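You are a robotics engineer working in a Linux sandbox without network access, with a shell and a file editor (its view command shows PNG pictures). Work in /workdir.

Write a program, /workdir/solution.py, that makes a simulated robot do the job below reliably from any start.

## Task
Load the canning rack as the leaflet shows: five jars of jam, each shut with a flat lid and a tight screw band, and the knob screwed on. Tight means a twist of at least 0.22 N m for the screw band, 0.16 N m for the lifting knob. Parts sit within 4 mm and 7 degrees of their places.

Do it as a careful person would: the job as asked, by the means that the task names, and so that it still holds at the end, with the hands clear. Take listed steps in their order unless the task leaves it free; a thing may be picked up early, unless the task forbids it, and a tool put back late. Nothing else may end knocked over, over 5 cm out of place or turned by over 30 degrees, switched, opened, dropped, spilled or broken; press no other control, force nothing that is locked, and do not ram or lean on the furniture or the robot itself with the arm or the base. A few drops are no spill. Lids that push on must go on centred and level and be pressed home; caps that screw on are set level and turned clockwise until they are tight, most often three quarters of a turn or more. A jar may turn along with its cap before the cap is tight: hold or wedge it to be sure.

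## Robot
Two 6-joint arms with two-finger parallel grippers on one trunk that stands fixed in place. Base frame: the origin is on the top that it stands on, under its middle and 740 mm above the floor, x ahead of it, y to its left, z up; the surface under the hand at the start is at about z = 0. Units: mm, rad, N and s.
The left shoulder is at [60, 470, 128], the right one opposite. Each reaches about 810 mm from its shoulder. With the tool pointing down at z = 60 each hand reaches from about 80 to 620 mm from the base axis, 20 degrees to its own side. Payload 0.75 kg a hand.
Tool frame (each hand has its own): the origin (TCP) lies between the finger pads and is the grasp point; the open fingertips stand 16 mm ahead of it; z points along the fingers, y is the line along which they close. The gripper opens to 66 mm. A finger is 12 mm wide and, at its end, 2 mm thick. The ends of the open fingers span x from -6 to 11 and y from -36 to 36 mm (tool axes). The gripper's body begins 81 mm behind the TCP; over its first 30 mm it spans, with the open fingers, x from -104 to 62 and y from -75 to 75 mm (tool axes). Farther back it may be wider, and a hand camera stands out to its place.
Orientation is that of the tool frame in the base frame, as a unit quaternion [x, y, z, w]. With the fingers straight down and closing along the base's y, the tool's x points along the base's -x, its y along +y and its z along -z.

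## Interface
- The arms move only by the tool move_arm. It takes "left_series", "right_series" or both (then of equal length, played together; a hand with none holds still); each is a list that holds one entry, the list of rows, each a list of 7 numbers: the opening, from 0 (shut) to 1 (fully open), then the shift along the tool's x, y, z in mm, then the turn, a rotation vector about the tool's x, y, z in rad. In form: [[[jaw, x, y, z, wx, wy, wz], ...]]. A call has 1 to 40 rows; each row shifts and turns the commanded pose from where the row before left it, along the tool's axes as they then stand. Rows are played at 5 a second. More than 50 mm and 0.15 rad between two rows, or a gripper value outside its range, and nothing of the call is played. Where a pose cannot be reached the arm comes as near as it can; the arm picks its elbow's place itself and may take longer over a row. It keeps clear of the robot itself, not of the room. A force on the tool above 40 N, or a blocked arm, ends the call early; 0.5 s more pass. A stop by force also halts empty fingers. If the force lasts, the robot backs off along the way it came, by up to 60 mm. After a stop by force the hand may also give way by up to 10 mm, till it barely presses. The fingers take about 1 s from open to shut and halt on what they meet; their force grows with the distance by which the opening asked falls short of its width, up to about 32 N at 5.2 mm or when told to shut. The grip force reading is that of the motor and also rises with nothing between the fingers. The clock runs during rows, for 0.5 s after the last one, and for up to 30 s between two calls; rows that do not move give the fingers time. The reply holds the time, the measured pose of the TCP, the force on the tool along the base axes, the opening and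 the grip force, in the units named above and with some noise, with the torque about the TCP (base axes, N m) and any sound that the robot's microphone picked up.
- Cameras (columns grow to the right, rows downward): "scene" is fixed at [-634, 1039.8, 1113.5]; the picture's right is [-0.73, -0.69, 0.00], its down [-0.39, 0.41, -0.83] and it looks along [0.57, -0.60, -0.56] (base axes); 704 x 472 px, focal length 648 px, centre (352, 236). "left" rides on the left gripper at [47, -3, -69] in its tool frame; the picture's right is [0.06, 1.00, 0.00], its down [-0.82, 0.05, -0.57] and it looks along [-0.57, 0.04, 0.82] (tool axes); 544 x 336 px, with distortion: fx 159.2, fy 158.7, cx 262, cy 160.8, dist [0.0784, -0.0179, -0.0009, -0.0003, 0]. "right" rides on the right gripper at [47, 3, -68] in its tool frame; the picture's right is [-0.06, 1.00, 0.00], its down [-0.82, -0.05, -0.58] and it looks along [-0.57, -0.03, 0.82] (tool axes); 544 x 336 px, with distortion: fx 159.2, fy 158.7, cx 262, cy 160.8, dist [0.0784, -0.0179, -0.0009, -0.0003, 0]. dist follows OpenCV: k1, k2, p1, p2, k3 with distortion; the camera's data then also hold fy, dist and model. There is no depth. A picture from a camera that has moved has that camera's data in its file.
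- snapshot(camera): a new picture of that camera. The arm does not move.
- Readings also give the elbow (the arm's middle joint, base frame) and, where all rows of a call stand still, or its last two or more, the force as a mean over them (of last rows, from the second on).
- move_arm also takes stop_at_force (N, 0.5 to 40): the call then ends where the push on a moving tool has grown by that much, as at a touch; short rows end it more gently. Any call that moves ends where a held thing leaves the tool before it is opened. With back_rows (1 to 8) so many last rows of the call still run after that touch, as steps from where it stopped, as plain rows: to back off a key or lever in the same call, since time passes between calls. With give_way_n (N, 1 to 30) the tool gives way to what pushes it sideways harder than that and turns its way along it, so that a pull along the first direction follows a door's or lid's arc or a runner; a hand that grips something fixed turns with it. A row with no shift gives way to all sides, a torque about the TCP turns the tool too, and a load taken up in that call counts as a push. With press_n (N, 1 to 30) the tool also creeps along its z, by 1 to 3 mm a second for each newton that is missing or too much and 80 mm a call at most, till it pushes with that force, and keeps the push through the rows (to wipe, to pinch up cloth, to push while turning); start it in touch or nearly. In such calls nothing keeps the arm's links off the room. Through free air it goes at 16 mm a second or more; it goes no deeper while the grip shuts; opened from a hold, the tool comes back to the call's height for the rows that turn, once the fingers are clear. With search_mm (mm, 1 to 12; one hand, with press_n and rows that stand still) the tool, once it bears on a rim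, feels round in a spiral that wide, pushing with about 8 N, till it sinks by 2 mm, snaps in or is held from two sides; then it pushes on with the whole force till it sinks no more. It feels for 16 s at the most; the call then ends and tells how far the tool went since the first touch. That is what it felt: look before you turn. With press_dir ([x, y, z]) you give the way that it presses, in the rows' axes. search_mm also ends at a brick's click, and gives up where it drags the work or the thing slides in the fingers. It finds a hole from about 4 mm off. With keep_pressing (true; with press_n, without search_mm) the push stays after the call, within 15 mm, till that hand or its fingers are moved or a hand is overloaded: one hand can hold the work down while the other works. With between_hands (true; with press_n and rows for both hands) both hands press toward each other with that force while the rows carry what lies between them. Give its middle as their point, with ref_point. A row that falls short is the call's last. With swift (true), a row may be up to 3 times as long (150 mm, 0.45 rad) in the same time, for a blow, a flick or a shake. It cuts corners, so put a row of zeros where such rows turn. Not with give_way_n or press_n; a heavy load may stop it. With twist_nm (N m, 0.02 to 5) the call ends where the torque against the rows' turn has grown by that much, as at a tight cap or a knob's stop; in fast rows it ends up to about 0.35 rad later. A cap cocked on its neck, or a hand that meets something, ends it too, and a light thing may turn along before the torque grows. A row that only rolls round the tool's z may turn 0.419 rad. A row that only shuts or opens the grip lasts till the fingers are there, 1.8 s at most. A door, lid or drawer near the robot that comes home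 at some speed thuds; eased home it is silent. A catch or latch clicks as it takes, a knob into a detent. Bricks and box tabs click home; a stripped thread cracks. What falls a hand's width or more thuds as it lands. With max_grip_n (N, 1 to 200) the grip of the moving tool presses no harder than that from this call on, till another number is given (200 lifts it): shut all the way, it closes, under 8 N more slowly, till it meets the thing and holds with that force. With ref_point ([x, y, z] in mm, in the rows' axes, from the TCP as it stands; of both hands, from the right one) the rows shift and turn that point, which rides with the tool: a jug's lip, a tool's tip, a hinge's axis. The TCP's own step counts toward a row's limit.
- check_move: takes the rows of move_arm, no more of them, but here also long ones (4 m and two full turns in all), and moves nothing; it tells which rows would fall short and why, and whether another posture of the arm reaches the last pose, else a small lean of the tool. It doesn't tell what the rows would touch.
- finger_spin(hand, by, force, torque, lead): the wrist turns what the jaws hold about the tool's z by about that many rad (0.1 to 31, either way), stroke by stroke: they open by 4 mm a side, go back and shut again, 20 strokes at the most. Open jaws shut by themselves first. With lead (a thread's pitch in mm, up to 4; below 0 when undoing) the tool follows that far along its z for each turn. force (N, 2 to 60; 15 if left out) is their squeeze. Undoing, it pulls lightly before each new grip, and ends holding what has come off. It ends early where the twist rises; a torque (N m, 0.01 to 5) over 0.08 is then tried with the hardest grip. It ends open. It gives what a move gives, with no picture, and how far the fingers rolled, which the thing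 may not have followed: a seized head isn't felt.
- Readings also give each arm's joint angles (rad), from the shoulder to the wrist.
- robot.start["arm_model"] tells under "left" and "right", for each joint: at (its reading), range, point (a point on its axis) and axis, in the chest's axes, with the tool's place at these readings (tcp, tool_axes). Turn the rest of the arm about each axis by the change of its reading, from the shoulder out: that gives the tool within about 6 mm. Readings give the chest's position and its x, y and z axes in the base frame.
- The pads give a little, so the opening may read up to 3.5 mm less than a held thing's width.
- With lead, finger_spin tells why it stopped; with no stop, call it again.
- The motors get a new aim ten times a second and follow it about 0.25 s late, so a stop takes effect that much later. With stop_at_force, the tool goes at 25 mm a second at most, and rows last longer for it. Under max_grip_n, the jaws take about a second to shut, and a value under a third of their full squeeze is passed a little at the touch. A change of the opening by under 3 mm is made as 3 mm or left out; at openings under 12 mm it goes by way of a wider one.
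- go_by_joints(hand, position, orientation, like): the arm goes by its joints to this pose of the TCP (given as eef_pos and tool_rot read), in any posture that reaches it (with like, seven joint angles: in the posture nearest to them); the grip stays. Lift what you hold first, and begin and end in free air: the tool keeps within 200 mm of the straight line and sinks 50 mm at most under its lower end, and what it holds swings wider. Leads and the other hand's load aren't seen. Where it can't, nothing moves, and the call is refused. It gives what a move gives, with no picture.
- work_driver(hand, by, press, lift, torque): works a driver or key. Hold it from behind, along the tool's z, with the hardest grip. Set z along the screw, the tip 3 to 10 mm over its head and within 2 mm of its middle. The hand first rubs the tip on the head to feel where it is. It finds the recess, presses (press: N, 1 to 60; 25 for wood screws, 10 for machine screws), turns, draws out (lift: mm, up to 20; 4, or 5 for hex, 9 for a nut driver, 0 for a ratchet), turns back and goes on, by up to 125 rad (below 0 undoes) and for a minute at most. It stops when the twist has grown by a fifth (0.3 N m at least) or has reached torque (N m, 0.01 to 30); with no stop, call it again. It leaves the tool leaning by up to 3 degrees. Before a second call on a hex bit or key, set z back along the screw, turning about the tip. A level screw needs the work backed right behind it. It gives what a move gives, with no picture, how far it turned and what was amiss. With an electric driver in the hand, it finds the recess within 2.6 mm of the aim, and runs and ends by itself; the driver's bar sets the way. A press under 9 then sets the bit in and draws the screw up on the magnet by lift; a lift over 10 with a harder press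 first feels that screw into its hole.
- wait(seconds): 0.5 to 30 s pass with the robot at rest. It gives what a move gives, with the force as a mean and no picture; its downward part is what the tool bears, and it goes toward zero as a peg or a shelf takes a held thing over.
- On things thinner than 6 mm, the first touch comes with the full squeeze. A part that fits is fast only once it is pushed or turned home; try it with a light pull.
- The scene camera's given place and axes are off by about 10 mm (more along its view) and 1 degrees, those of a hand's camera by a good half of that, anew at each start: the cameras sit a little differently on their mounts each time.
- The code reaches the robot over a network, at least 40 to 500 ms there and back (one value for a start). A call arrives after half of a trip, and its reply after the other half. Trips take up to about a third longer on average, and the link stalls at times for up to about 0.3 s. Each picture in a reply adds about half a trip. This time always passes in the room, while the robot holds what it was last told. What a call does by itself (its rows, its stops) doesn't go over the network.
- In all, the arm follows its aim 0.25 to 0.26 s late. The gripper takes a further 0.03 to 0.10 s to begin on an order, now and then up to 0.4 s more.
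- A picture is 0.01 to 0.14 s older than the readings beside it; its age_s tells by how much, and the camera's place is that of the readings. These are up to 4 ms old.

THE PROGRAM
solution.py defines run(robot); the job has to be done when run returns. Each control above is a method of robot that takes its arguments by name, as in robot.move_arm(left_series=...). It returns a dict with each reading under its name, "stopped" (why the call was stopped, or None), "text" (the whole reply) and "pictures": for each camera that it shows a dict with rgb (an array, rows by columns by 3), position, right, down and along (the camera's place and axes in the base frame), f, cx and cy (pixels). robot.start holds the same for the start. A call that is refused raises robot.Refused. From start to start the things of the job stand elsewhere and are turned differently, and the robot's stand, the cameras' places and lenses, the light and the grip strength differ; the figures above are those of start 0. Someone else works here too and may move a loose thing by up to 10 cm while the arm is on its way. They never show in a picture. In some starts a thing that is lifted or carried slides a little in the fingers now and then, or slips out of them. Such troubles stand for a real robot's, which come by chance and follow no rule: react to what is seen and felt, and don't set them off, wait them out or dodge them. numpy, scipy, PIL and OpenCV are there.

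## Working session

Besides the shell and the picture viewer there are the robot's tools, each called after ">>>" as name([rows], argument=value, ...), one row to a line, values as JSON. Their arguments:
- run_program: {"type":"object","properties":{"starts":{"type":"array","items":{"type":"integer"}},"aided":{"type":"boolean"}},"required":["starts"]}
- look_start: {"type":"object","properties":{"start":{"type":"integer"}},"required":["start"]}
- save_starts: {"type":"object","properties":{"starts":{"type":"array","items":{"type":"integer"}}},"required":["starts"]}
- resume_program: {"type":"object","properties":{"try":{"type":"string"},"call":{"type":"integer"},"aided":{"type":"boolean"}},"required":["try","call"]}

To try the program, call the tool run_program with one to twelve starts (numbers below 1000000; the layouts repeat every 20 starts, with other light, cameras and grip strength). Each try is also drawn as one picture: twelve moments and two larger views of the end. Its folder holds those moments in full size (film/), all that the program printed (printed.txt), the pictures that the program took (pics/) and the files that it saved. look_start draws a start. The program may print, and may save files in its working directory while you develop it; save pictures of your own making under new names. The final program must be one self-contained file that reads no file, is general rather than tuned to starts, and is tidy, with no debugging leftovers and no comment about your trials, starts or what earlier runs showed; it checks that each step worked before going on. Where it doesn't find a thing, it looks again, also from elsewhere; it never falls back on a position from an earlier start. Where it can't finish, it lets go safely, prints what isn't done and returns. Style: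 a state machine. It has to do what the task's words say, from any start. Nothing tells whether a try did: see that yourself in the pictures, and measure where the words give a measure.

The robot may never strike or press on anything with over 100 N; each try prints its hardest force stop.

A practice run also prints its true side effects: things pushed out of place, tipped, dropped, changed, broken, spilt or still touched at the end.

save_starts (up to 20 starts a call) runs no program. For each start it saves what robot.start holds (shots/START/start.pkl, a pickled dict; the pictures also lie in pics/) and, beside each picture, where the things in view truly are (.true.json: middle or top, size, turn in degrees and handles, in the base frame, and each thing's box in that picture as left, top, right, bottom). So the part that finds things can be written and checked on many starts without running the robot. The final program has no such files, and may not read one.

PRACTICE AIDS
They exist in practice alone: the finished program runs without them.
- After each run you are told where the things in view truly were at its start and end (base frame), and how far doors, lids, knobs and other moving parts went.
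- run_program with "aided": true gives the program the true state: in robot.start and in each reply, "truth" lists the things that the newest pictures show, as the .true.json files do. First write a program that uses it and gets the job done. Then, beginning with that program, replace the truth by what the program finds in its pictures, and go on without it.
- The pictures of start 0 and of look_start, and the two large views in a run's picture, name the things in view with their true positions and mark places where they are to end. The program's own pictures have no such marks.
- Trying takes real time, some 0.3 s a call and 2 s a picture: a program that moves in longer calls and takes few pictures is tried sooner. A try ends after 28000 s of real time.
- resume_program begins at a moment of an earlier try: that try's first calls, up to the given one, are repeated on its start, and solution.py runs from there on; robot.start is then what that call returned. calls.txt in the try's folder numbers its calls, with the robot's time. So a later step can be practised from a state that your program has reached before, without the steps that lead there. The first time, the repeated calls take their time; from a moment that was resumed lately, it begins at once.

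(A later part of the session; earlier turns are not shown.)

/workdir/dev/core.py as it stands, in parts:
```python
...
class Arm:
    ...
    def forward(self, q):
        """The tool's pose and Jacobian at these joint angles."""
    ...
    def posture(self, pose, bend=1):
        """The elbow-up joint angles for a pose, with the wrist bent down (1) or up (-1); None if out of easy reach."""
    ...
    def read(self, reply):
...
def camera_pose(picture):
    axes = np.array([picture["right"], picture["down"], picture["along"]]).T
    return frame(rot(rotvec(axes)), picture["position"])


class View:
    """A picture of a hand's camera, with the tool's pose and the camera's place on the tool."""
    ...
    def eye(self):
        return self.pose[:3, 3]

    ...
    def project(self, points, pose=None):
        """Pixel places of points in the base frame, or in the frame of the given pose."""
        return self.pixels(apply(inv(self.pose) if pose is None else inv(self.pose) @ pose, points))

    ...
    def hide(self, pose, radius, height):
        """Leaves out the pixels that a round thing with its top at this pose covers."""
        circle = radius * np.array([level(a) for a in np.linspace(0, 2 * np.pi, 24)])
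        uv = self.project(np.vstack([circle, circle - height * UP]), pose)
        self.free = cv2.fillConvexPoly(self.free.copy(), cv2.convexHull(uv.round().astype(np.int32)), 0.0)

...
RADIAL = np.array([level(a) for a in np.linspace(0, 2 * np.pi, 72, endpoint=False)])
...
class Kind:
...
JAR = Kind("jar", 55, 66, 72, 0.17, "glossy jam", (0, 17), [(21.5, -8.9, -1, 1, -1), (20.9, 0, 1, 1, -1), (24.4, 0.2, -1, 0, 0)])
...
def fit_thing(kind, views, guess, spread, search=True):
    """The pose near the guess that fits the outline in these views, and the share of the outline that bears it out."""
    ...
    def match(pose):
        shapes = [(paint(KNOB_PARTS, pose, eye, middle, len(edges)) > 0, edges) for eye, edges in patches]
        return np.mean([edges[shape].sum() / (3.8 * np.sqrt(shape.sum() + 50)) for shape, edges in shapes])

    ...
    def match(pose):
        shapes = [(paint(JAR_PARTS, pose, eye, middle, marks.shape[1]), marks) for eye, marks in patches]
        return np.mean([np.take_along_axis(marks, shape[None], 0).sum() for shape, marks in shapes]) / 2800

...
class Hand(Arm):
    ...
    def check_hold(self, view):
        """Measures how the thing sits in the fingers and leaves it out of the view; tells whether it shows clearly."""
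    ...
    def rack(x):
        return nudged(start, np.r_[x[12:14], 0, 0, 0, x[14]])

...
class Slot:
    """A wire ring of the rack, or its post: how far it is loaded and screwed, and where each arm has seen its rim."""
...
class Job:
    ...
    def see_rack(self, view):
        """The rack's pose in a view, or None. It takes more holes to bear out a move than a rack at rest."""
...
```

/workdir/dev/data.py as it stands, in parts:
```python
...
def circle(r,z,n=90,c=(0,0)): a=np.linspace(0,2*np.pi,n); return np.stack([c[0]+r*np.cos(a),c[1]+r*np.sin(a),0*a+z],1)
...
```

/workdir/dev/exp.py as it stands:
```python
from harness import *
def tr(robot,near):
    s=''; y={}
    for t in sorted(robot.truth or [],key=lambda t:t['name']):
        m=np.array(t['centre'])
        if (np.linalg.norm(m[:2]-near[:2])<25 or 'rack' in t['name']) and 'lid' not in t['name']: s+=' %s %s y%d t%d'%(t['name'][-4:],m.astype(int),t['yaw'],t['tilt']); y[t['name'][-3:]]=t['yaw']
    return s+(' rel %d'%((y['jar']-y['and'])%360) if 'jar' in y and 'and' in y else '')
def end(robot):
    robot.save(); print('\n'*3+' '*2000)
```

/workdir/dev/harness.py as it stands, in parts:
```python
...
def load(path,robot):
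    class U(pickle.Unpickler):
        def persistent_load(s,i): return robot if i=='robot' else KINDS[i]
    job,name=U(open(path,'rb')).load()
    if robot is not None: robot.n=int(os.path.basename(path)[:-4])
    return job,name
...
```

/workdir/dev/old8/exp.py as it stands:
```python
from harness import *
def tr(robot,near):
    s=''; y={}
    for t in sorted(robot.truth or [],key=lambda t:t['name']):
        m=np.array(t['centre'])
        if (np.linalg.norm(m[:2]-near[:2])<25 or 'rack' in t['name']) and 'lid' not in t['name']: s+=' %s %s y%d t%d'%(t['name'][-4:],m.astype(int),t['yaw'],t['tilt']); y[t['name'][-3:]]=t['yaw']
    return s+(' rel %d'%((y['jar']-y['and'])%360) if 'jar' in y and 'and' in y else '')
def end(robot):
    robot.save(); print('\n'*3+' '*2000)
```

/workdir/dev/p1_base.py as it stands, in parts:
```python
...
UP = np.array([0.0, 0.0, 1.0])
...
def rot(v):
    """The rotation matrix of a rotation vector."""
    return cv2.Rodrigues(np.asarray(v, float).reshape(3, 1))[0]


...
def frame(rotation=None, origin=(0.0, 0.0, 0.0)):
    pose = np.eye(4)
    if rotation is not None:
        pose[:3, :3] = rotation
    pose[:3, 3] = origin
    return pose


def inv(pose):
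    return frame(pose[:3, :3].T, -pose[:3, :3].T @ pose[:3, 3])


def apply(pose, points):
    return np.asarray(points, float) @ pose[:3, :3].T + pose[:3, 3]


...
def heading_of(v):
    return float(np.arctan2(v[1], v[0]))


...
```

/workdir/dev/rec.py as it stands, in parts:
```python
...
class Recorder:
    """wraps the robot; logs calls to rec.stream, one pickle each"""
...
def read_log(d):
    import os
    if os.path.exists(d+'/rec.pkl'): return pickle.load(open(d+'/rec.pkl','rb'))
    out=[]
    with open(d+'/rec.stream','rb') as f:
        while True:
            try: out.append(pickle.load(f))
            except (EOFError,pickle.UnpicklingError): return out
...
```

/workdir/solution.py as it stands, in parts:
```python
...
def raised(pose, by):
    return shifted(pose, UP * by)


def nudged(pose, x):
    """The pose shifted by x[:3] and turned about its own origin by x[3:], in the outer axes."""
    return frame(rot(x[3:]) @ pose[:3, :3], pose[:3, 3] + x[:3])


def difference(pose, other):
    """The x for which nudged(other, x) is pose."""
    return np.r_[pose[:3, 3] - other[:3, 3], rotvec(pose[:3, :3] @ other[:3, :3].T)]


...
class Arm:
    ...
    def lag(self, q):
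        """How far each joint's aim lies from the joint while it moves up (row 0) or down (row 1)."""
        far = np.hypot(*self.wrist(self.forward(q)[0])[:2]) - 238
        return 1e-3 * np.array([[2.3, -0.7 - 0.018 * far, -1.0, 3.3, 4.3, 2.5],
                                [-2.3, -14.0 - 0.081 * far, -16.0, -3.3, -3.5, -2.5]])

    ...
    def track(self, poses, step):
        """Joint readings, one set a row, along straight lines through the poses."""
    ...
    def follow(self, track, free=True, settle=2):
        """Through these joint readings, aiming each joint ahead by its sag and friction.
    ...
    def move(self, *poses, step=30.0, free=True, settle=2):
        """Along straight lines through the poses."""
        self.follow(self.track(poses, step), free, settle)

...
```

View /workdir/v/a.png

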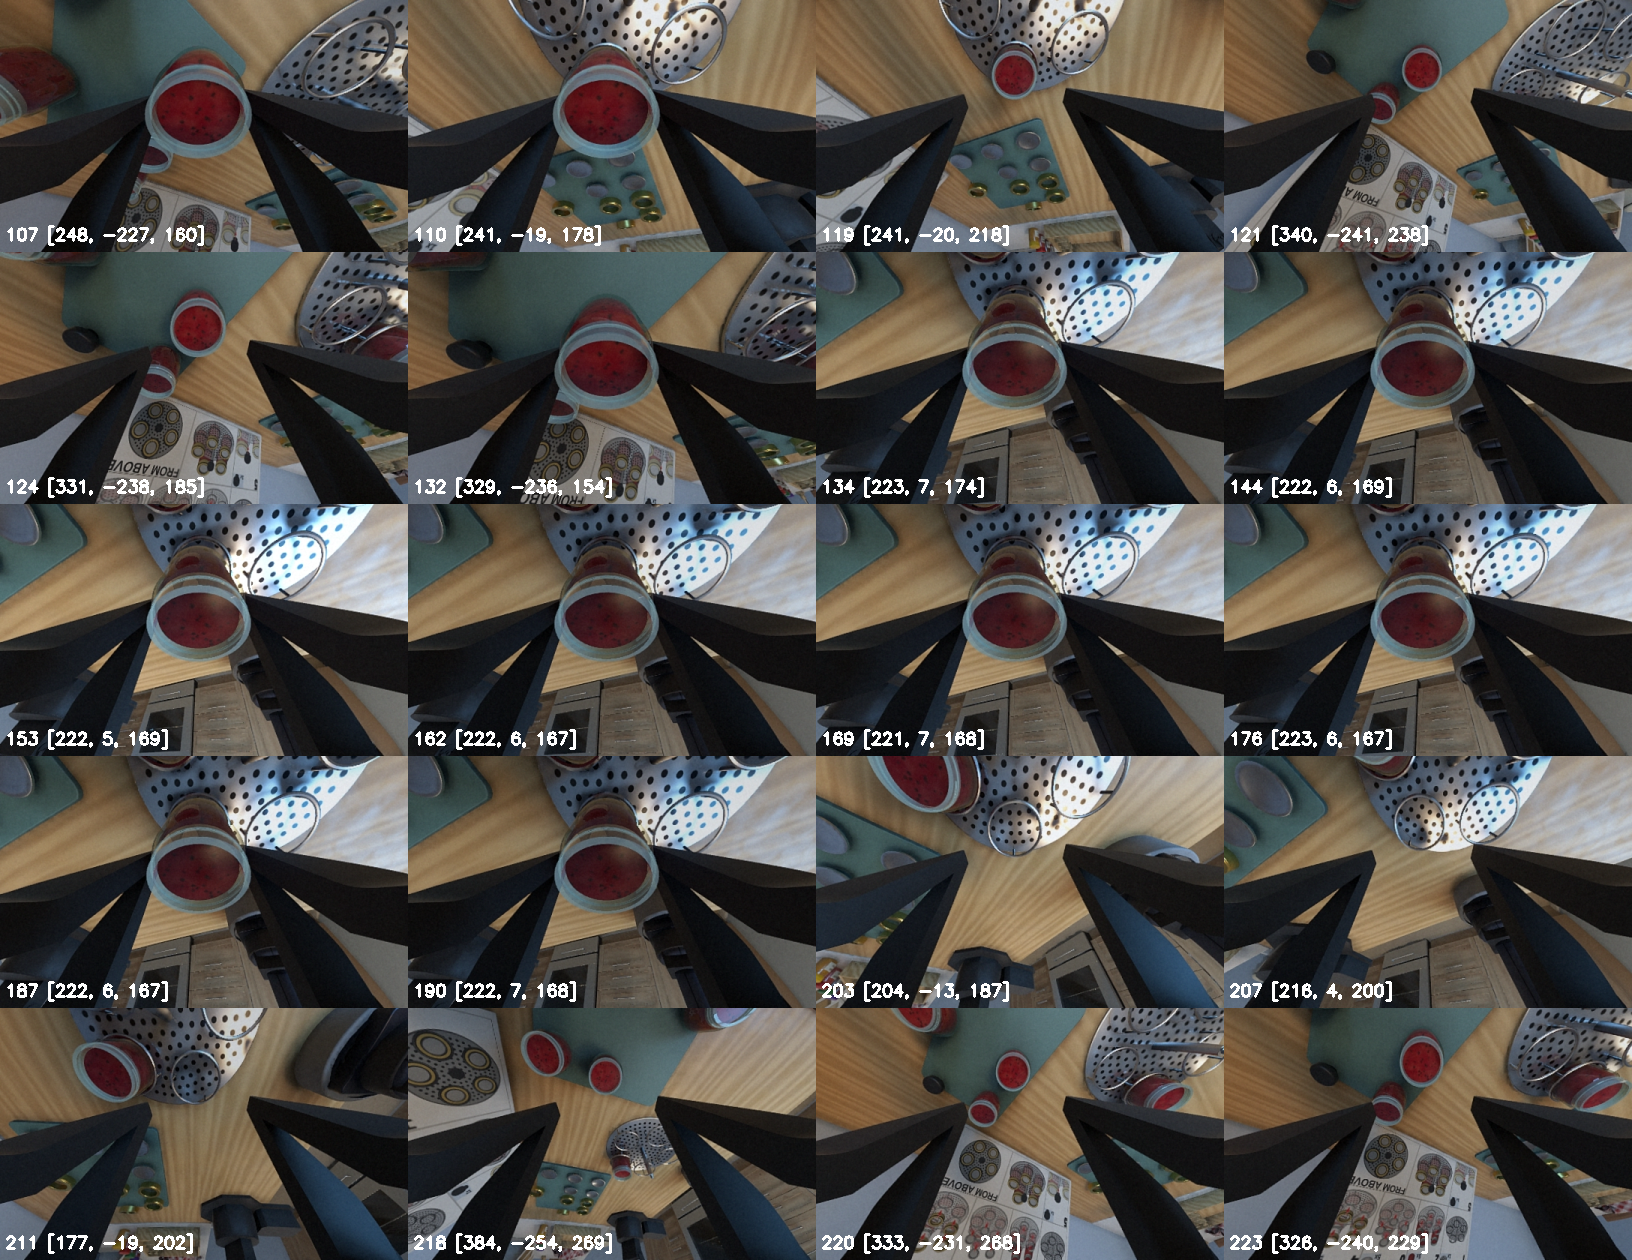

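```bash
cd /workdir && cat > dev/t263.py <<'EOF'
import sys,json; sys.path.insert(0,'/workdir/dev')
from harness import *
from rec import read_log
log=read_log('runs/044_start263')
import glob
job,name=load(sorted(glob.glob('runs/044_start263/ck/*.pkl'))[-1],None)
h=job.right
def view(n,width):
    j=json.load(open(f'runs/043_start263/pics/{n:03d}_right.json')); j['rgb']=cv2.imread(f'runs/043_start263/pics/{n:03d}_right.png')[...,::-1]
    return View(j,np.eye(4),h.mount,width,h.cast),j
h.kind=JAR; h.width=53.5
v,j=view(132,53.5)
best=max((fit_thing(JAR,[v],frame(rot([np.pi,0,0])@rot([0,t,0]),[2.6,0,-14]),[4,.5,4,.03,.2]) for t in (0,)),key=lambda f:f[1])
h.held,h.sureness=best; print(h.held[:3,3],h.held[:3,2],best[1])
ims=[]
for n in (132,134,144,153,162):
    v,j=view(n,53.5); tool=camera_pose(j)@inv(h.nominal)
    h.check_hold(view(n,53.5)[0]); print('   tool z',tool[:3,2],'jar axis in base',(tool@h.held)[:3,2],'top',(tool@h.held)[:3,3],'foot',apply(tool@h.held,-66*UP))
    im=cv2.resize(j['rgb'][...,::-1],None,fx=3,fy=3,interpolation=cv2.INTER_CUBIC)
    for r,z,c in ((24.4,0,(0,255,0)),(21.5,-8.9,(255,0,0)),(27.5,-20,(0,255,255)),(27.5,-66,(0,255,255))):
        for p in v.project(r*RADIAL+z*UP,h.held): cv2.circle(im,tuple(((p+.5)*3).astype(int)),1,c,-1)
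    ims.append(im[100:700,520:1080])
cv2.imwrite('v/a.png',np.hstack(ims[:3]))
EOF
python3 dev/t263.py
```

```text
[  0.44  -0.17 -14.67] [-0.05 -0.   -1.  ] 0.611764705882353
    held [  0.4  -0.2 -14.6] [-0.05 -0.   -1.  ] 0.60 was [  0.4  -0.2 -14.7] [-0.05 -0.   -1.  ] 53.5
   tool z [ 0.07  0.06 -1.  ] jar axis in base [-0.03 -0.03  1.  ] top [ 369.87 -206.19  103.82] foot [ 371.79 -204.4    37.88]
    held [  0.4  -0.2 -14.4] [-0.04 -0.01 -1.  ] 0.61 was [  0.4  -0.2 -14.7] [-0.05 -0.   -1.  ] 53.5
   tool z [-0.04  0.05 -1.  ] jar axis in base [-0.01 -0.03  1.  ] top [180.31  31.76 122.66] foot [180.72  33.91  56.7 ]
    held [  0.4  -0.2 -14.3] [-0.04 -0.   -1.  ] 0.59 was [  0.4  -0.2 -14.7] [-0.05 -0.   -1.  ] 53.5
   tool z [-0.03  0.06 -1.  ] jar axis in base [-0.02 -0.04  1.  ] top [179.29  30.47 117.53] foot [180.35  32.95  51.59]
    held [  0.4  -0.1 -14.3] [-0.04 -0.   -1.  ] 0.61 was [  0.4  -0.2 -14.7] [-0.05 -0.   -1.  ] 53.5
   tool z [-0.04  0.08 -1.  ] jar axis in base [-0.01 -0.06  1.  ] top [179.65  30.97 118.34] foot [180.16  34.8   52.46]
    held [  0.4  -0.2 -14.4] [-0.04 -0.   -1.  ] 0.58 was [  0.4  -0.2 -14.7] [-0.05 -0.   -1.  ] 53.5
   tool z [-0.03  0.07 -1.  ] jar axis in base [-0.01 -0.05  1.  ] top [179.52  30.82 116.53] foot [180.25  34.3   50.62]
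```

View /workdir/v/a.png

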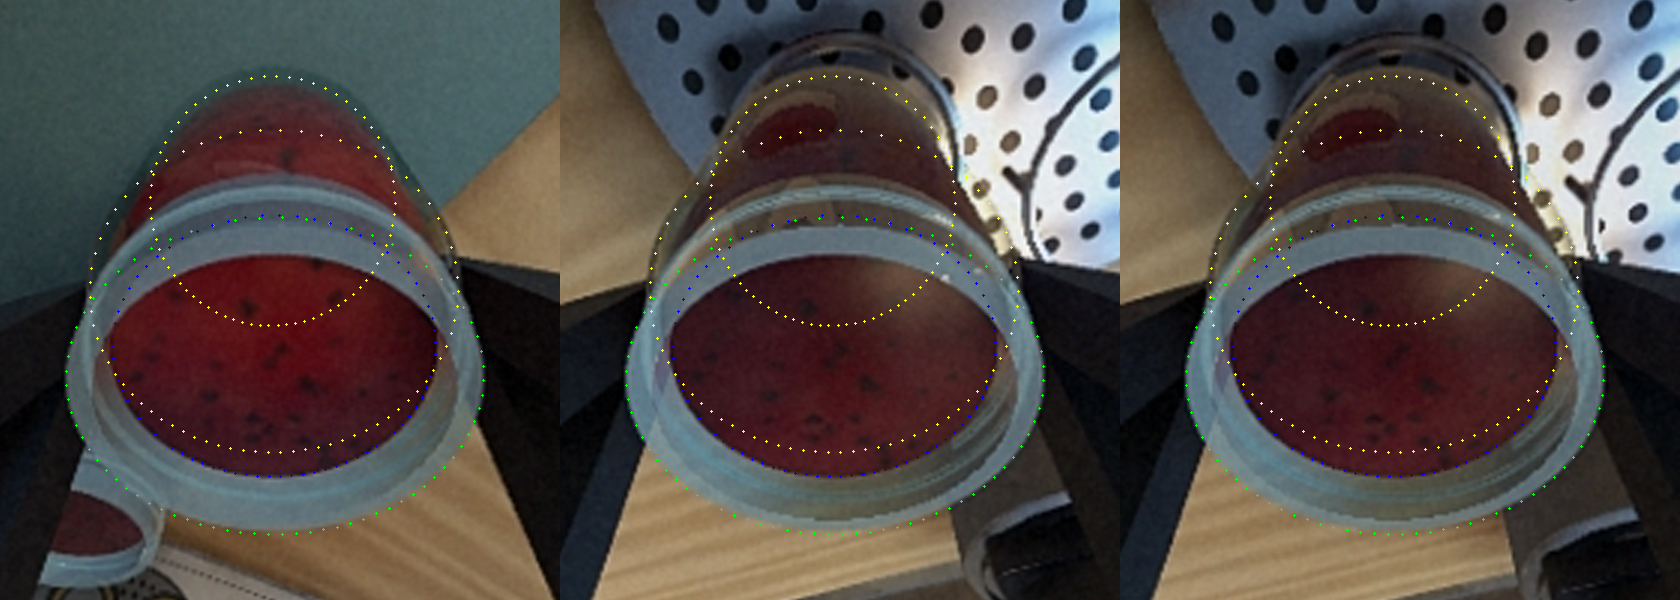

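```bash
cd /workdir && grep -n "held\|rack\|down\|placed" runs/044_start263/printed.txt | cut -c1-150 | sed -n 1,40p; cat >> dev/t263.py <<'EOF'
print('-----')
def tool_of(j):
    told=camera_pose(j)@inv(h.nominal); q=h.posture(told); return h.forward(q+h.offsets)[0]
job.slots=[Slot(s.place) for s in job.slots]
job.rack=frame(rot(UP*(heading_of(job.rack[:3,0])-0.06)),[214,-39,0])
for n in (96,110,119,134,144,153,162,169,176,187,190,203,207,211,238):
    v,j=view(n,53.5 if n in(110,134,144,153,162,169,176,187,190,238) else 66); v.tool=tool_of(j)
    if v.width<60: v.hide(v.tool@h.held,29.5,66)
    r=job.see_rack(v)
    if r is None: continue
    foot=apply(v.tool@h.held,-66*UP); rings=[apply(r,s.place) for s in job.slots]; k=np.argmin([np.linalg.norm((p-foot)[:2]) for p in rings])
    print(n,'rack',r[:3,3],np.degrees(heading_of(r[:3,0])).round(1),'ring',rings[k][:2],'foot',foot,'axis',(v.tool@h.held)[:3,2])
EOF
python3 dev/t263.py | sed -n '/-----/,$p'
```

```text
5:fit_arms: the sightings of the rack don't agree
11:[58] fetch_rack   t=114
15:    rack 118 [ 1.   -0.5  -0.11 -0.    0.    0.  ]
17:    rack 136 [-0.56  0.94  0.32  0.   -0.   -0.  ]
18:    down [0.4  0.5  1.09 0.   0.   0.  ] -0.35603352994924586
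19:    rack 158 [ 0.22 -0.5  -1.01 -0.   -0.    0.  ]
30:    held [  2.3   0.2 -14.4] [ 0.05  0.01 -1.  ] 0.65 was [  2.1   0.  -14.4] [ 0.    0.01 -1.  ] 54.1
33:    held [  2.4   0.2 -14.4] [ 0.04  0.01 -1.  ] 0.67 was [  2.3   0.2 -14.4] [ 0.05  0.01 -1.  ] 54.1
34:    rack 51 [-0.46  0.54  0.52  0.   -0.   -0.  ]
39:      down 16.0 [ 0.39 -0.13 15.1 ] [-3.6, -5.7, -0.6]
40:      down 7.0 [-1.21 -0.98  4.13] [-4.0, -9.5, 0.0]
41:      down -2.0 [-0.33 -0.28  0.65] [-2.2, -5.3, 7.3]
43:    placed [254.   15.4  73. ] [-0.34 -1.79  0.97  0.02  0.01] 0.92 1.00 jam 0.788
54:    held [  1.    0.1 -15.4] [-0.05  0.   -1.  ] 0.61 was [  0.7   0.  -14.5] [-0.08  0.   -1.  ] 54.1
57:    held [  0.7   0.  -14.6] [-0.04  0.01 -1.  ] 0.60 was [  1.    0.1 -15.4] [-0.05  0.   -1.  ] 54.1
58:    rack 51 [-1.02 -0.28  0.67  0.    0.   -0.  ]
62:      down 16.0 [-0.07  0.01 15.03] [-2.7, -10.6, -1.5]
63:      down 7.0 [-0.63 -0.49  5.85] [-2.4, -9.0, -2.5]
64:      down -2.0 [-0.22 -0.36  1.55] [-3.1, -9.6, 3.9]
66:    placed [172.8  24.1  73.6] [ 1.17 -0.7   1.56  0.    0.01] 0.79 0.99 jam 0.613
77:    held [  2.3  -0.1 -14.9] [ 0.04  0.02 -1.  ] 0.57 was [  2.3   0.  -14.3] [-0.01  0.01 -1.  ] 53.5
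80:    held [  2.9  -0.1 -16.4] [ 0.01  0.01 -1.  ] 0.65 was [  2.3   0.  -14.3] [-0.01  0.01 -1.  ] 53.5
81:    rack 32 [ 0.28 -0.54  0.37 -0.   -0.    0.  ]
85:      down 16.0 [-0.7   0.99 15.22] [-4.6, -6.6, -1.6]
86:      down 7.0 [0.06 1.95 9.13] [-0.9, -0.7, 2.4]
87:      down -2.0 [0.2 2.3 1.2] [-0.7, -1.1, 6.0]
89:    placed [272.4 -62.7  73. ] [ 0.88  1.34  0.98 -0.    0.01] 0.86 1.00 jam 0.802
97:    held [  3.2   0.2 -16.1] [ 0.03  0.01 -1.  ] 0.57 was [  2.9   0.  -16. ] [-0.01  0.   -1.  ] 53.5
100:    held [  3.5   0.4 -16.8] [ 0.02  0.   -1.  ] 0.69 was [  2.9   0.  -16. ] [-0.01  0.   -1.  ] 53.5
101:    rack 29 [ 1.05  0.32  0.32 -0.   -0.    0.  ]
106:      down 16.0 [ 0.99  0.2  16.49] [-0.5, 0.5, 2.3]
107:      down 7.0 [0.73 1.32 6.63] [-0.3, -1.4, 2.0]
108:      down -2.0 [0.87 2.34 1.18] [-0.1, -0.6, 8.5]
110:    placed [141.9 -50.   72.1] [1.77 1.14 0.06 0.03 0.  ] 0.94 1.00 jam 0.802
120:    held [ -7.1   0.2 -13.3] [-0.29 -0.   -0.96] 0.53 was [ -6.6   0.  -12.5] [-0.32 -0.   -0.95] 53.5
123:    held [ -6.2   0.6 -14.4] [-0.31 -0.   -0.95] 0.62 was [ -6.6   0.  -12.5] [-0.32 -0.   -0.95] 53.5
124:    rack 19 [-0.63 -0.56  0.07  0.   -0.   -0.  ]
126:      down 16.0 [-0.09  0.55 15.81] [-1.5, -3.6, 2.0]
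127:      down 7.0 [-0.56 -0.05  5.47] [-2.5, -4.3, 0.5]
128:      down -2.0 [0.37 2.41 0.52] [-4.3, -6.4, 7.5]
-----
    rack 71 [-5.59  2.38 -0.44 -0.   -0.    0.02]
96 rack [208.41 -36.62  -0.44] -115.7 ring [ 198.85 -105.77] foot [ 282.53 -205.86   65.61] axis [0.04 0.03 1.  ]
    rack 50 [-3.68  3.91  0.56  0.   -0.    0.02]
110 rack [210.32 -35.09   0.56] -115.8 ring [258.78  15.26] foot [255.53  11.37  54.59] axis [0.04 0.1  0.99]
    rack 69 [-3.65  4.21  0.55  0.    0.    0.02]
119 rack [210.35 -34.79   0.55] -115.8 ring [258.88  15.57] foot [257.03  11.71  94.58] axis [0.03 0.09 1.  ]
    rack 52 [-4.24  4.87  0.46  0.01  0.    0.02]
134 rack [209.76 -34.13   0.46] -115.9 ring [176.85  27.12] foot [177.8   28.65  54.01] axis [ 0.   -0.01  1.  ]
    rack 51 [-4.23  4.61  0.59  0.01  0.    0.02]
144 rack [209.77 -34.39   0.59] -115.9 ring [176.88  26.97] foot [177.45  27.65  48.87] axis [-0.01 -0.01  1.  ]
    rack 49 [-4.19  5.22  0.49  0.    0.    0.01]
153 rack [209.81 -33.78   0.49] -116.2 ring [177.22  27.82] foot [177.21  29.51  49.63] axis [-0.   -0.03  1.  ]
    rack 49 [-3.93  6.29  0.35  0.    0.    0.  ]
162 rack [210.07 -32.71   0.35] -116.7 ring [178.08  29.16] foot [177.31  28.99  47.83] axis [-0.   -0.03  1.  ]
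    rack 49 [-4.3   6.03  0.51  0.    0.    0.01]
169 rack [209.7  -32.97   0.51] -116.3 ring [177.25  28.69] foot [176.31  28.93  48.  ] axis [-0.   -0.01  1.  ]
    rack 47 [-4.19  6.05  0.45  0.01  0.    0.01]
176 rack [209.81 -32.95   0.45] -116.4 ring [177.5   28.68] foot [177.33  28.9   47.9 ] axis [ 0.   -0.03  1.  ]
    rack 48 [-4.14  5.8   0.36  0.    0.    0.01]
187 rack [209.86 -33.2    0.36] -116.4 ring [177.5  28.5] foot [178.64  26.92  46.22] axis [-0.02 -0.01  1.  ]
    rack 49 [-4.47  5.73  0.41  0.    0.    0.01]
190 rack [209.53 -33.27   0.41] -116.4 ring [177.11  28.42] foot [178.41  27.22  47.22] axis [-0.02 -0.01  1.  ]
    rack 61 [-3.89  5.7   0.5   0.01  0.    0.01]
203 rack [210.11 -33.3    0.5 ] -116.3 ring [177.7   28.21] foot [181.73  22.3   65.17] axis [-0.03  0.04  1.  ]
    rack 75 [-4.09  6.15  0.43  0.   -0.    0.01]
207 rack [209.91 -32.85   0.43] -116.3 ring [177.35  28.77] foot [178.25  24.57  77.76] axis [-0.04  0.03  1.  ]
    rack 67 [-3.49  5.51  0.88  0.   -0.    0.01]
211 rack [210.51 -33.49   0.88] -116.3 ring [177.9   28.37] foot [175.37  21.43  80.16] axis [-0.    0.05  1.  ]
    rack 37 [-3.92  5.83  0.59  0.01 -0.    0.01]
238 rack [210.08 -33.17   0.59] -116.3 ring [177.36  28.39] foot [179.66  22.16  54.68] axis [-0.07  0.09  0.99]
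```

```bash
cd /workdir && python3 - <<'EOF'
import glob,re,numpy as np
for d in sorted(glob.glob('runs/04[24]_start*')+glob.glob('runs/037_start*')):
    q=[];t=[];kind=None;downs=0;fail=0
    for l in open(d+'/printed.txt'):
        m=re.match(r'\[\d+\] (\w+) (\w*)',l)
        if m: st,kind=m.groups()
        if kind=='jar' and l.strip().startswith('held'):
            q.append(float(re.search(r'\] (\d\.\d\d) was',l).group(1)))
        if kind=='jar' and st=='place' and l.strip().startswith('down 16'): downs+=1
    print(d[5:],'q',np.round(np.percentile(q,[10,50,90]),2),'tries',downs)
EOF
```

```text
037_start217 q [0.66 0.76 0.92] tries 6
037_start218 q [0.65 0.77 0.88] tries 5
037_start219 q [0.69 0.79 0.84] tries 5
037_start220 q [0.79 0.92 0.99] tries 6
037_start221 q [0.87 0.97 0.98] tries 10
037_start222 q [0.73 0.94 0.99] tries 6
037_start223 q [0.6  0.66 0.77] tries 5
037_start225 q [0.68 0.81 0.91] tries 5
037_start228 q [0.65 0.8  0.94] tries 5
037_start231 q [0.67 0.94 0.99] tries 8
037_start232 q [0.82 0.9  0.94] tries 4
037_start235 q [0.7  0.9  0.96] tries 9
042_start237 q [0.84 0.96 0.98] tries 6
042_start238 q [0.63 0.93 0.98] tries 6
042_start239 q [0.72 0.86 0.96] tries 7
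042_start244 q [0.78 0.91 0.97] tries 11
042_start246 q [0.66 0.77 0.92] tries 7
042_start247 q [0.66 0.85 0.93] tries 10
042_start249 q [0.78 0.88 0.94] tries 5
042_start250 q [0.77 0.94 0.98] tries 5
042_start251 q [0.82 0.9  0.96] tries 5
042_start253 q [0.82 0.94 0.98] tries 5
042_start254 q [0.83 0.95 0.99] tries 8
042_start256 q [0.69 0.8  0.9 ] tries 7
044_start263 q [0.57 0.62 0.67] tries 5
```

```bash
cd /workdir && python3 - <<'EOF'
import glob,re,numpy as np,collections
C=collections.defaultdict(collections.Counter)
for d in sorted(glob.glob('runs/04[24]_start*')+glob.glob('runs/03[47]_start*')):
    txt=open(d+'/printed.txt').read()
    for blk in re.split(r'\n(?=\[\d+\] )',txt):
        m=re.match(r'\[(\d+)\] place (\w+)',blk)
        if not m: continue
        kind=m.group(2)
        n=len(re.findall(r'\n    held',blk))
        tr='TROUBLE' in blk
        C[kind][(n,tr)]+=1
        if kind=='jar' and n>2:
            print(d[5:],m.group(1),n,tr)
            for l in blk.splitlines():
                if l.strip().startswith(('held','down','place')): print('    ',l.strip()[:110])
for k,v in C.items(): print(k,sorted(v.items()))
EOF
```

```text
034_start202 119 3 False
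     held [  3.5   0.  -14.6] [ 0.01 -0.   -1.  ] 0.93 was [  3.2  -0.2 -14.1] [ 0.  0. -1.] 53.5
     down 16.0 [-0.63 -0.13 17.74] [0.5, 1.0, 2.5]
     down 7.0 [-0.06  0.93  9.21] [-1.5, -1.3, 1.4]
     held [  3.4  -0.  -14.5] [ 0.01 -0.   -1.  ] 0.93 was [  3.2  -0.2 -14.1] [ 0.  0. -1.] 53.5
     down 16.0 [ 0.43  0.67 16.77] [-1.1, -1.9, 1.1]
     down 7.0 [0.9  1.34 9.7 ] [-1.5, -1.0, 2.5]
     held [  3.6  -0.  -14.8] [-0. -0. -1.] 0.88 was [  3.2  -0.2 -14.1] [ 0.  0. -1.] 53.5
     down 16.0 [-0.87  0.35 15.96] [-1.7, -1.1, 1.6]
     down 7.0 [-0.7   0.62  7.22] [-1.8, -0.6, 2.4]
     down -2.0 [-0.71  0.33  0.16] [-5.4, -8.9, 3.4]
034_start203 70 3 False
     held [  2.3  -0.2 -15.1] [ 0.01 -0.01 -1.  ] 0.94 was [  2.2  -0.2 -15.1] [ 0.01 -0.01 -1.  ] 54.0
     down 16.0 [-0.26  1.14 16.92] [-2.0, -5.8, -0.2]
     down 7.0 [0.25 1.59 9.5 ] [-1.0, -0.8, 3.2]
     held [  2.2  -0.2 -15. ] [ 0.01 -0.01 -1.  ] 0.97 was [  2.3  -0.2 -15.1] [ 0.01 -0.01 -1.  ] 54.0
     down 16.0 [ 0.64  2.17 19.37] [-3.0, -3.8, 2.1]
     held [  2.3  -0.1 -15.1] [ 0.01 -0.01 -1.  ] 0.95 was [  2.2  -0.2 -15. ] [ 0.01 -0.01 -1.  ] 54.0
     down 16.0 [-1.05 -0.01 15.77] [-2.9, -7.6, -0.4]
     down 7.0 [-0.44  0.74  8.31] [-2.0, -2.0, 1.8]
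     down -2.0 [-0.25  0.67  0.88] [-6.9, -14.7, 3.4]
034_start206 69 5 False
     held [  2.8   0.  -13.2] [ 0.01 -0.01 -1.  ] 0.97 was [  2.8  -0.1 -13.4] [ 0. -0. -1.] 54.1
     down 16.0 [ 0.8   0.72 17.89] [-3.2, -6.1, -0.9]
     down 7.0 [-0.26  1.91 11.23] [-1.0, -3.0, 0.8]
     held [  2.8   0.  -13.2] [ 0.01 -0.   -1.  ] 0.94 was [  2.8   0.  -13.2] [ 0.01 -0.01 -1.  ] 54.1
     down 16.0 [ 0.45  2.59 19.91] [0.5, 1.3, 3.3]
     held [  2.8   0.  -13.3] [ 0.01 -0.   -1.  ] 0.94 was [  2.8   0.  -13.2] [ 0.01 -0.01 -1.  ] 54.1
     down 16.0 [-0.09  2.73 19.03] [-0.6, 1.6, 3.5]
     held [  2.9   0.  -13.3] [ 0. -0. -1.] 0.97 was [  2.8   0.  -13.2] [ 0.01 -0.01 -1.  ] 54.1
     down 16.0 [ 1.67  0.53 18.21] [0.9, 0.1, 2.1]
     held [  2.8   0.  -13.2] [ 0.01 -0.01 -1.  ] 0.95 was [  2.8   0.  -13.2] [ 0.01 -0.01 -1.  ] 54.1
     down 16.0 [-0.1   0.57 16.95] [-3.4, -6.7, 0.5]
     down 7.0 [-0.2  -0.33  7.61] [-4.9, -11.5, -1.9]
     down -2.0 [0.02 0.02 0.02] [-2.2, -6.6, 1.2]
037_start221 66 4 False
     held [  2.4   0.  -13.4] [ 0.02 -0.   -1.  ] 0.98 was [  2.5  -0.1 -13.8] [ 0.01 -0.   -1.  ] 54.0
     down 16.0 [ 1.29  1.68 19.72] [-2.3, -3.2, 2.9]
     held [  2.3  -0.  -13.2] [ 0.02 -0.   -1.  ] 0.95 was [  2.4   0.  -13.4] [ 0.02 -0.   -1.  ] 54.0
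     down 16.0 [ 0.08  1.75 18.63] [0.3, 0.5, 1.7]
     held [  2.3   0.  -13.3] [ 0.02 -0.   -1.  ] 0.97 was [  2.4   0.  -13.4] [ 0.02 -0.   -1.  ] 54.0
     down 16.0 [-1.07 -0.02 16.22] [-4.4, -10.9, -2.7]
     down 7.0 [-0.82  0.61  9.23] [-2.0, -3.4, 0.6]
     held [  2.3   0.  -13.4] [ 0.02 -0.   -1.  ] 0.98 was [  2.4   0.  -13.4] [ 0.02 -0.   -1.  ] 54.0
     down 16.0 [-0.94  0.29 16.98] [-1.7, -6.1, 0.2]
     down 7.0 [-0.49 -0.04  7.67] [-4.0, -7.8, -0.8]
     down -2.0 [0.17 0.3  0.08] [-2.1, -6.4, 2.4]
037_start221 115 3 False
     held [  2.5   0.  -14.8] [ 0.03  0.   -1.  ] 0.87 was [  2.3   0.  -14.8] [ 0.02 -0.   -1.  ] 54.0
     down 16.0 [ 0.21  2.05 18.48] [-0.9, -5.8, 1.0]
     held [  2.5   0.  -14.9] [ 0.03  0.   -1.  ] 0.95 was [  2.3   0.  -14.8] [ 0.02 -0.   -1.  ] 54.0
     down 16.0 [-0.38  0.41 16.95] [-0.8, -4.4, 0.7]
     down 7.0 [0.22 1.02 9.67] [-0.7, 1.4, 1.8]
     held [  2.5   0.  -14.9] [ 0.03 -0.   -1.  ] 0.99 was [  2.3   0.  -14.8] [ 0.02 -0.   -1.  ] 54.0
     down 16.0 [ 0.02 -1.   14.2 ] [-2.3, -9.9, -0.8]
     down 7.0 [-0.76 -0.79  5.91] [-3.3, -8.4, -0.9]
     down -2.0 [ 0.13  0.51 -0.13] [0.5, 0.7, 5.2]
037_start235 69 3 False
     held [  2.1   0.3 -14.6] [ 0.03  0.   -1.  ] 0.91 was [  2.2   0.2 -14.9] [ 0.03 -0.   -1.  ] 53.6
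     down 16.0 [ 0.21  0.7  17.99] [-1.7, -1.9, 1.7]
     down 7.0 [0.58 1.43 9.4 ] [-1.4, -4.8, 0.1]
     held [  2.1   0.3 -14.8] [ 0.03  0.   -1.  ] 0.84 was [  2.2   0.2 -14.9] [ 0.03 -0.   -1.  ] 53.6
     down 16.0 [ 0.65  0.46 18.43] [-3.7, -8.5, -0.9]
     held [  2.1   0.2 -14.6] [ 0.03  0.   -1.  ] 0.89 was [  2.2   0.2 -14.9] [ 0.03 -0.   -1.  ] 53.4
     down 16.0 [-0.02  0.12 16.46] [-1.8, -4.5, 0.7]
     down 7.0 [-0.47  1.03  7.47] [-2.8, -6.6, -0.4]
     down -2.0 [-0.22  1.82  0.87] [-0.3, 0.6, 2.9]
037_start235 111 3 False
     held [  3.9  -0.1 -14.2] [ 0.02 -0.   -1.  ] 0.94 was [  3.8  -0.1 -14. ] [ 0.02 -0.   -1.  ] 54.2
     down 16.0 [ 0.59  1.47 18.51] [-1.5, 0.3, 1.8]
     held [  0.6  -0.1 -12. ] [-0.02 -0.   -1.  ] 0.97 was [  3.9  -0.1 -14.2] [ 0.02 -0.   -1.  ] 54.2
     down 16.0 [ 0.6   2.18 18.58] [0.0, 0.1, 3.5]
     held [  0.7  -0.1 -12.1] [-0.02 -0.   -1.  ] 0.98 was [  0.6  -0.1 -12. ] [-0.02 -0.   -1.  ] 54.2
     down 16.0 [-0.26  0.28 16.25] [-1.2, -3.7, 1.1]
     down 7.0 [-0.2  -0.8   5.82] [-2.4, -9.2, -2.0]
     down -2.0 [0.4  1.12 0.39] [-0.4, -0.7, 3.5]
042_start244 68 6 False
     held [  0.5  -0.1 -13. ] [ 0.02 -0.   -1.  ] 0.89 was [  0.5  -0.1 -13. ] [ 0.03 -0.   -1.  ] 53.9
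     down 16.0 [-0.43  2.56 19.08] [-1.3, -3.7, 2.4]
     held [  0.5  -0.1 -12.9] [ 0.02 -0.   -1.  ] 0.91 was [  0.5  -0.1 -13. ] [ 0.02 -0.   -1.  ] 53.9
     down 16.0 [ 0.47  2.14 19.99] [-2.3, -4.8, 0.9]
     held [  0.5  -0.1 -12.9] [ 0.02 -0.01 -1.  ] 0.90 was [  0.5  -0.1 -12.9] [ 0.02 -0.   -1.  ] 53.9
     down 16.0 [ 0.33  2.08 19.12] [-3.8, -7.3, 0.6]
     held [  0.6  -0.1 -13. ] [ 0.02 -0.   -1.  ] 0.88 was [  0.5  -0.1 -12.9] [ 0.02 -0.   -1.  ] 53.9
     down 16.0 [ 0.4   0.68 17.45] [-3.5, -6.7, -0.1]
     down 7.0 [-0.2   0.9  10.32] [-0.1, -2.4, 0.4]
     held [  0.5  -0.1 -12.9] [ 0.02 -0.01 -1.  ] 0.91 was [  0.5  -0.1 -12.9] [ 0.02 -0.   -1.  ] 53.9
     down 16.0 [ 0.13  1.13 18.75] [-2.4, -9.3, 1.2]
     held [  0.5  -0.1 -12.9] [ 0.02 -0.   -1.  ] 0.93 was [  0.5  -0.1 -12.9] [ 0.02 -0.   -1.  ] 53.9
     down 16.0 [ 0.16 -0.54 15.32] [-4.7, -10.7, -1.9]
     down 7.0 [ 0.13 -0.99  6.26] [-0.1, 1.1, 2.5]
     down -2.0 [-0.43  0.25  0.1 ] [-2.5, -7.8, 6.2]
042_start247 102 4 False
     held [  2.6  -0.1 -14.9] [ 0.03 -0.   -1.  ] 0.85 was [  2.6  -0.1 -15. ] [ 0.02 -0.   -1.  ] 54.0
     down 16.0 [ 1.01  0.84 19.81] [0.8, 1.3, 3.3]
     held [  2.6  -0.1 -14.9] [ 0.03 -0.   -1.  ] 0.85 was [  2.6  -0.1 -15. ] [ 0.02 -0.   -1.  ] 54.0
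     down 16.0 [ 0.51  1.31 18.43] [-1.2, -2.2, 1.0]
     held [  2.6  -0.1 -14.9] [ 0.03 -0.   -1.  ] 0.80 was [  2.6  -0.1 -15. ] [ 0.02 -0.   -1.  ] 54.0
     down 16.0 [ 0.16  1.62 19.31] [0.3, 2.8, 4.2]
     held [  2.7  -0.  -15. ] [ 0.02 -0.   -1.  ] 0.86 was [  2.6  -0.1 -15. ] [ 0.02 -0.   -1.  ] 54.0
     down 16.0 [ 1.33  1.87 18.07] [0.2, 2.1, 2.6]
     down 7.0 [-0.12  0.59  6.73] [-1.7, -10.8, -1.2]
     down -2.0 [1.46 2.24 1.07] [0.5, 1.2, 2.8]
042_start254 93 3 False
     held [  4.    0.2 -11.5] [ 0.05 -0.   -1.  ] 0.95 was [  2.2   0.  -14.5] [ 0.01 -0.01 -1.  ] 53.7
     down 16.0 [ 0.94  1.28 18.34] [0.2, 1.1, 4.7]
     held [  3.9   0.2 -11.4] [ 0.06  0.   -1.  ] 1.00 was [  4.    0.2 -11.5] [ 0.05 -0.   -1.  ] 53.7
     down 16.0 [ 0.21  2.79 19.8 ] [0.8, 0.6, 7.2]
     held [  4.    0.2 -11.4] [ 0.06  0.   -1.  ] 0.99 was [  3.9   0.2 -11.4] [ 0.06  0.   -1.  ] 53.7
     down 16.0 [ 0.33  0.49 17.73] [-1.2, -3.6, 1.9]
     down 7.0 [-0.19  0.03  5.54] [-2.2, -12.8, -1.7]
     down -2.0 [0.76 1.17 0.7 ] [-3.2, -12.0, 3.5]
042_start256 69 3 False
     held [  2.   -0.  -14.8] [ 0.02 -0.01 -1.  ] 0.92 was [  2.   -0.  -14.9] [ 0.02 -0.01 -1.  ] 54.0
     down 16.0 [ 0.07  1.17 18.47] [0.2, 1.0, 2.7]
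     held [  2.3   0.1 -15.3] [ 0.02 -0.01 -1.  ] 0.81 was [  2.   -0.  -14.8] [ 0.02 -0.01 -1.  ] 54.0
     down 16.0 [ 0.72  1.8  18.45] [-0.5, -2.9, 1.4]
     held [  2.1   0.  -15. ] [ 0.02 -0.01 -1.  ] 0.80 was [  2.   -0.  -14.8] [ 0.02 -0.01 -1.  ] 54.0
     down 16.0 [-0.7   0.18 16.21] [-2.1, -2.1, 1.4]
     down 7.0 [-0.71  1.31  7.95] [0.9, 3.1, 2.4]
     down -2.0 [-0.68  0.63 -0.81] [-3.4, -7.7, 2.3]
jar [((0, True), 8), ((1, False), 145), ((2, False), 28), ((3, False), 7), ((4, False), 2), ((5, False), 1), ((6, False), 1)]
lid [((0, True), 3), ((1, False), 142), ((1, True), 1), ((2, False), 24), ((3, False), 3), ((4, False), 3), ((7, True), 1)]
band [((1, False), 86), ((1, True), 1), ((2, False), 77), ((2, True), 1), ((3, False), 1), ((4, False), 1), ((6, False), 1), ((7, True), 5)]
knob [((1, False), 33)]
```

```bash
cd /workdir && cat > dev/probe.py <<'EOF'
import sys,glob; sys.path.insert(0,'/workdir/dev')
from exp import *
def run(robot):
    robot=Recorder(robot); job,_=load('/workdir/runs/044_start263/ck/058.pkl',robot); h=job.right
    h.read(robot.start); h.jaw=0.0; h.aim=h.q+h.lag(h.q)[1]
    start=h.pose; goal=nudged(start,np.r_[208-424,-36+22,4,0,0,-0.36])
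    for q in h.track([goal],15)[:8]:
        h.follow([q],free=False,settle=0); r=h.reply
        rack=[t for t in r.get('truth') or [] if 'rack' in t['name']]
        print(r['right_eef_pos'],r['right_contact_force'],r['stopped'],[(t['centre'],t['tilt']) for t in rack])
    print(' '*1200+'.')
EOF
cp dev/probe.py solution.py
```

```text
(no output)
```

>>> resume_program(try="043_start263", call=47, aided=true)

```text
start 263: the program ran to its end; ended at 87 s after 8 calls; force stops 0; side effects: jam rack is still touched; picture: runs/049_start263/film.png
truly, at the start (base frame, mm): canning rack middle [371.0, -35.0, 50.0], turned -93.0 degrees; canning jar middle [286.0, -203.0, 41.0], turned 88.0 degrees; flat lid middle [297.0, 154.0, 19.0], turned 87.0 degrees; canning jar middle [372.0, -206.0, 41.0], turned 88.0 degrees; flat lid middle [381.0, 149.0, 19.0], turned 87.0 degrees; canning jar middle [458.0, -209.0, 41.0], turned 88.0 degrees; flat lid middle [465.0, 145.0, 19.0], turned 87.0 degrees; canning jar middle [260.0, -317.0, 41.0], turned 20.0 degrees; flat lid middle [301.0, 235.0, 19.0], turned 87.0 degrees; canning jar middle [381.0, -333.0, 41.0], turned 56.0 degrees; flat lid middle [385.0, 231.0, 19.0], turned 87.0 degrees; screw band middle [305.0, 317.0, 16.0], turned 87.0 degrees; screw band middle [389.0, 313.0, 16.0], turned 87.0 degrees; screw band middle [510.0, 274.0, 16.0], turned -118.0 degrees; screw band middle [310.0, 399.0, 16.0], turned 87.0 degrees; screw band middle [396.0, 439.0, 14.0], turned 66.0 degrees
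truly, at the end (base frame, mm): canning rack middle [303.0, -27.0, 67.0], turned -103.0 degrees; canning jar middle [286.0, -203.0, 41.0], turned 88.0 degrees; flat lid middle [297.0, 154.0, 19.0], turned 87.0 degrees; canning jar middle [372.0, -206.0, 41.0], turned 88.0 degrees; flat lid middle [381.0, 149.0, 19.0], turned 87.0 degrees; canning jar middle [458.0, -209.0, 41.0], turned 88.0 degrees; flat lid middle [465.0, 145.0, 19.0], turned 87.0 degrees; canning jar middle [260.0, -317.0, 41.0], turned 20.0 degrees; flat lid middle [301.0, 235.0, 19.0], turned 87.0 degrees; canning jar middle [381.0, -333.0, 41.0], turned 56.0 degrees; flat lid middle [385.0, 231.0, 19.0], turned 87.0 degrees; screw band middle [305.0, 317.0, 16.0], turned 87.0 degrees; screw band middle [389.0, 313.0, 16.0], turned 87.0 degrees; screw band middle [510.0, 274.0, 16.0], turned -118.0 degrees; screw band middle [310.0, 399.0, 16.0], turned 87.0 degrees; screw band middle [396.0, 439.0, 14.0], turned 66.0 degrees
[404.8, -15.6, 91.1] [17.9, 23.5, -4.8] None [([403.0, -21.0, 61.0], 2)]
[391.4, -16.1, 91.8] [16.7, 23.3, -4.6] None [([390.0, -21.0, 62.0], 2)]
[377.9, -17.5, 93.1] [14.3, 21.3, -5.3] None [([377.0, -23.0, 63.0], 2)]
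[361.9, -17.0, 93.7] [13.8, 21.1, -5.4] None [([361.0, -22.0, 64.0], 2)]
[348.5, -18.6, 94.5] [12.0, 20.3, -4.6] None [([347.0, -23.0, 64.0], 1)]
[332.9, -19.7, 94.9] [10.6, 19.6, -4.8] None [([332.0, -25.0, 65.0], 1)]
[319.1, -21.5, 96.5] [10.2, 19.2, -6.0] None [([318.0, -27.0, 67.0], 1)]
[304.1, -22.5, 96.7] [10.1, 19.4, -5.5] None [([303.0, -27.0, 67.0], 1)]
                                                                                                                                                                                                                                                                                                                                                                                                                                                                                                                                                                                                                                                                                                                                                                                                                                                                                                                                                                                                                                                                                                                                                                                                                                                .
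```

```bash
cd /workdir && cp dev/final_043.py solution.py; cut -c1-200 $(ls -d runs/*_start263 | tail -1)/printed.txt
```

```text
[404.8, -15.6, 91.1] [17.9, 23.5, -4.8] None [([403.0, -21.0, 61.0], 2)]
[391.4, -16.1, 91.8] [16.7, 23.3, -4.6] None [([390.0, -21.0, 62.0], 2)]
[377.9, -17.5, 93.1] [14.3, 21.3, -5.3] None [([377.0, -23.0, 63.0], 2)]
[361.9, -17.0, 93.7] [13.8, 21.1, -5.4] None [([361.0, -22.0, 64.0], 2)]
[348.5, -18.6, 94.5] [12.0, 20.3, -4.6] None [([347.0, -23.0, 64.0], 1)]
[332.9, -19.7, 94.9] [10.6, 19.6, -4.8] None [([332.0, -25.0, 65.0], 1)]
[319.1, -21.5, 96.5] [10.2, 19.2, -6.0] None [([318.0, -27.0, 67.0], 1)]
[304.1, -22.5, 96.7] [10.1, 19.4, -5.5] None [([303.0, -27.0, 67.0], 1)]
                                                                                                                                                                                                        
```

```bash
cd /workdir && cat > dev/probe.py <<'EOF'
import sys,glob; sys.path.insert(0,'/workdir/dev')
from exp import *
def run(robot):
    robot=Recorder(robot); job,_=load('/workdir/runs/044_start263/ck/058.pkl',robot); h=job.right
    h.read(robot.start); h.jaw=0.0; h.aim=h.q+h.lag(h.q)[1]
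    start=raised(h.pose,4); goal=nudged(start,np.r_[208-424,-36+22,0,0,0,-0.36]); half=nudged(start,difference(goal,start)*.4)
    for step in (6,10,6,10,15,15,15):
        h.follow(h.track([half],step),free=False); r=h.reply
        rack=[t for t in r.get('truth') or [] if 'rack' in t['name']]
        print(step,r['right_eef_pos'],r['right_contact_force'],r['stopped'] and r['stopped'][:20],[(t['centre'],t['tilt']) for t in rack])
        if r['stopped']: h.move(raised(h.pose,22),free=False)
        h.move(raised(start,-4),step=6,free=False); h.move(start,free=False)
    print(' '*1200+'.')
EOF
cp dev/probe.py solution.py
```

```text
(no output)
```

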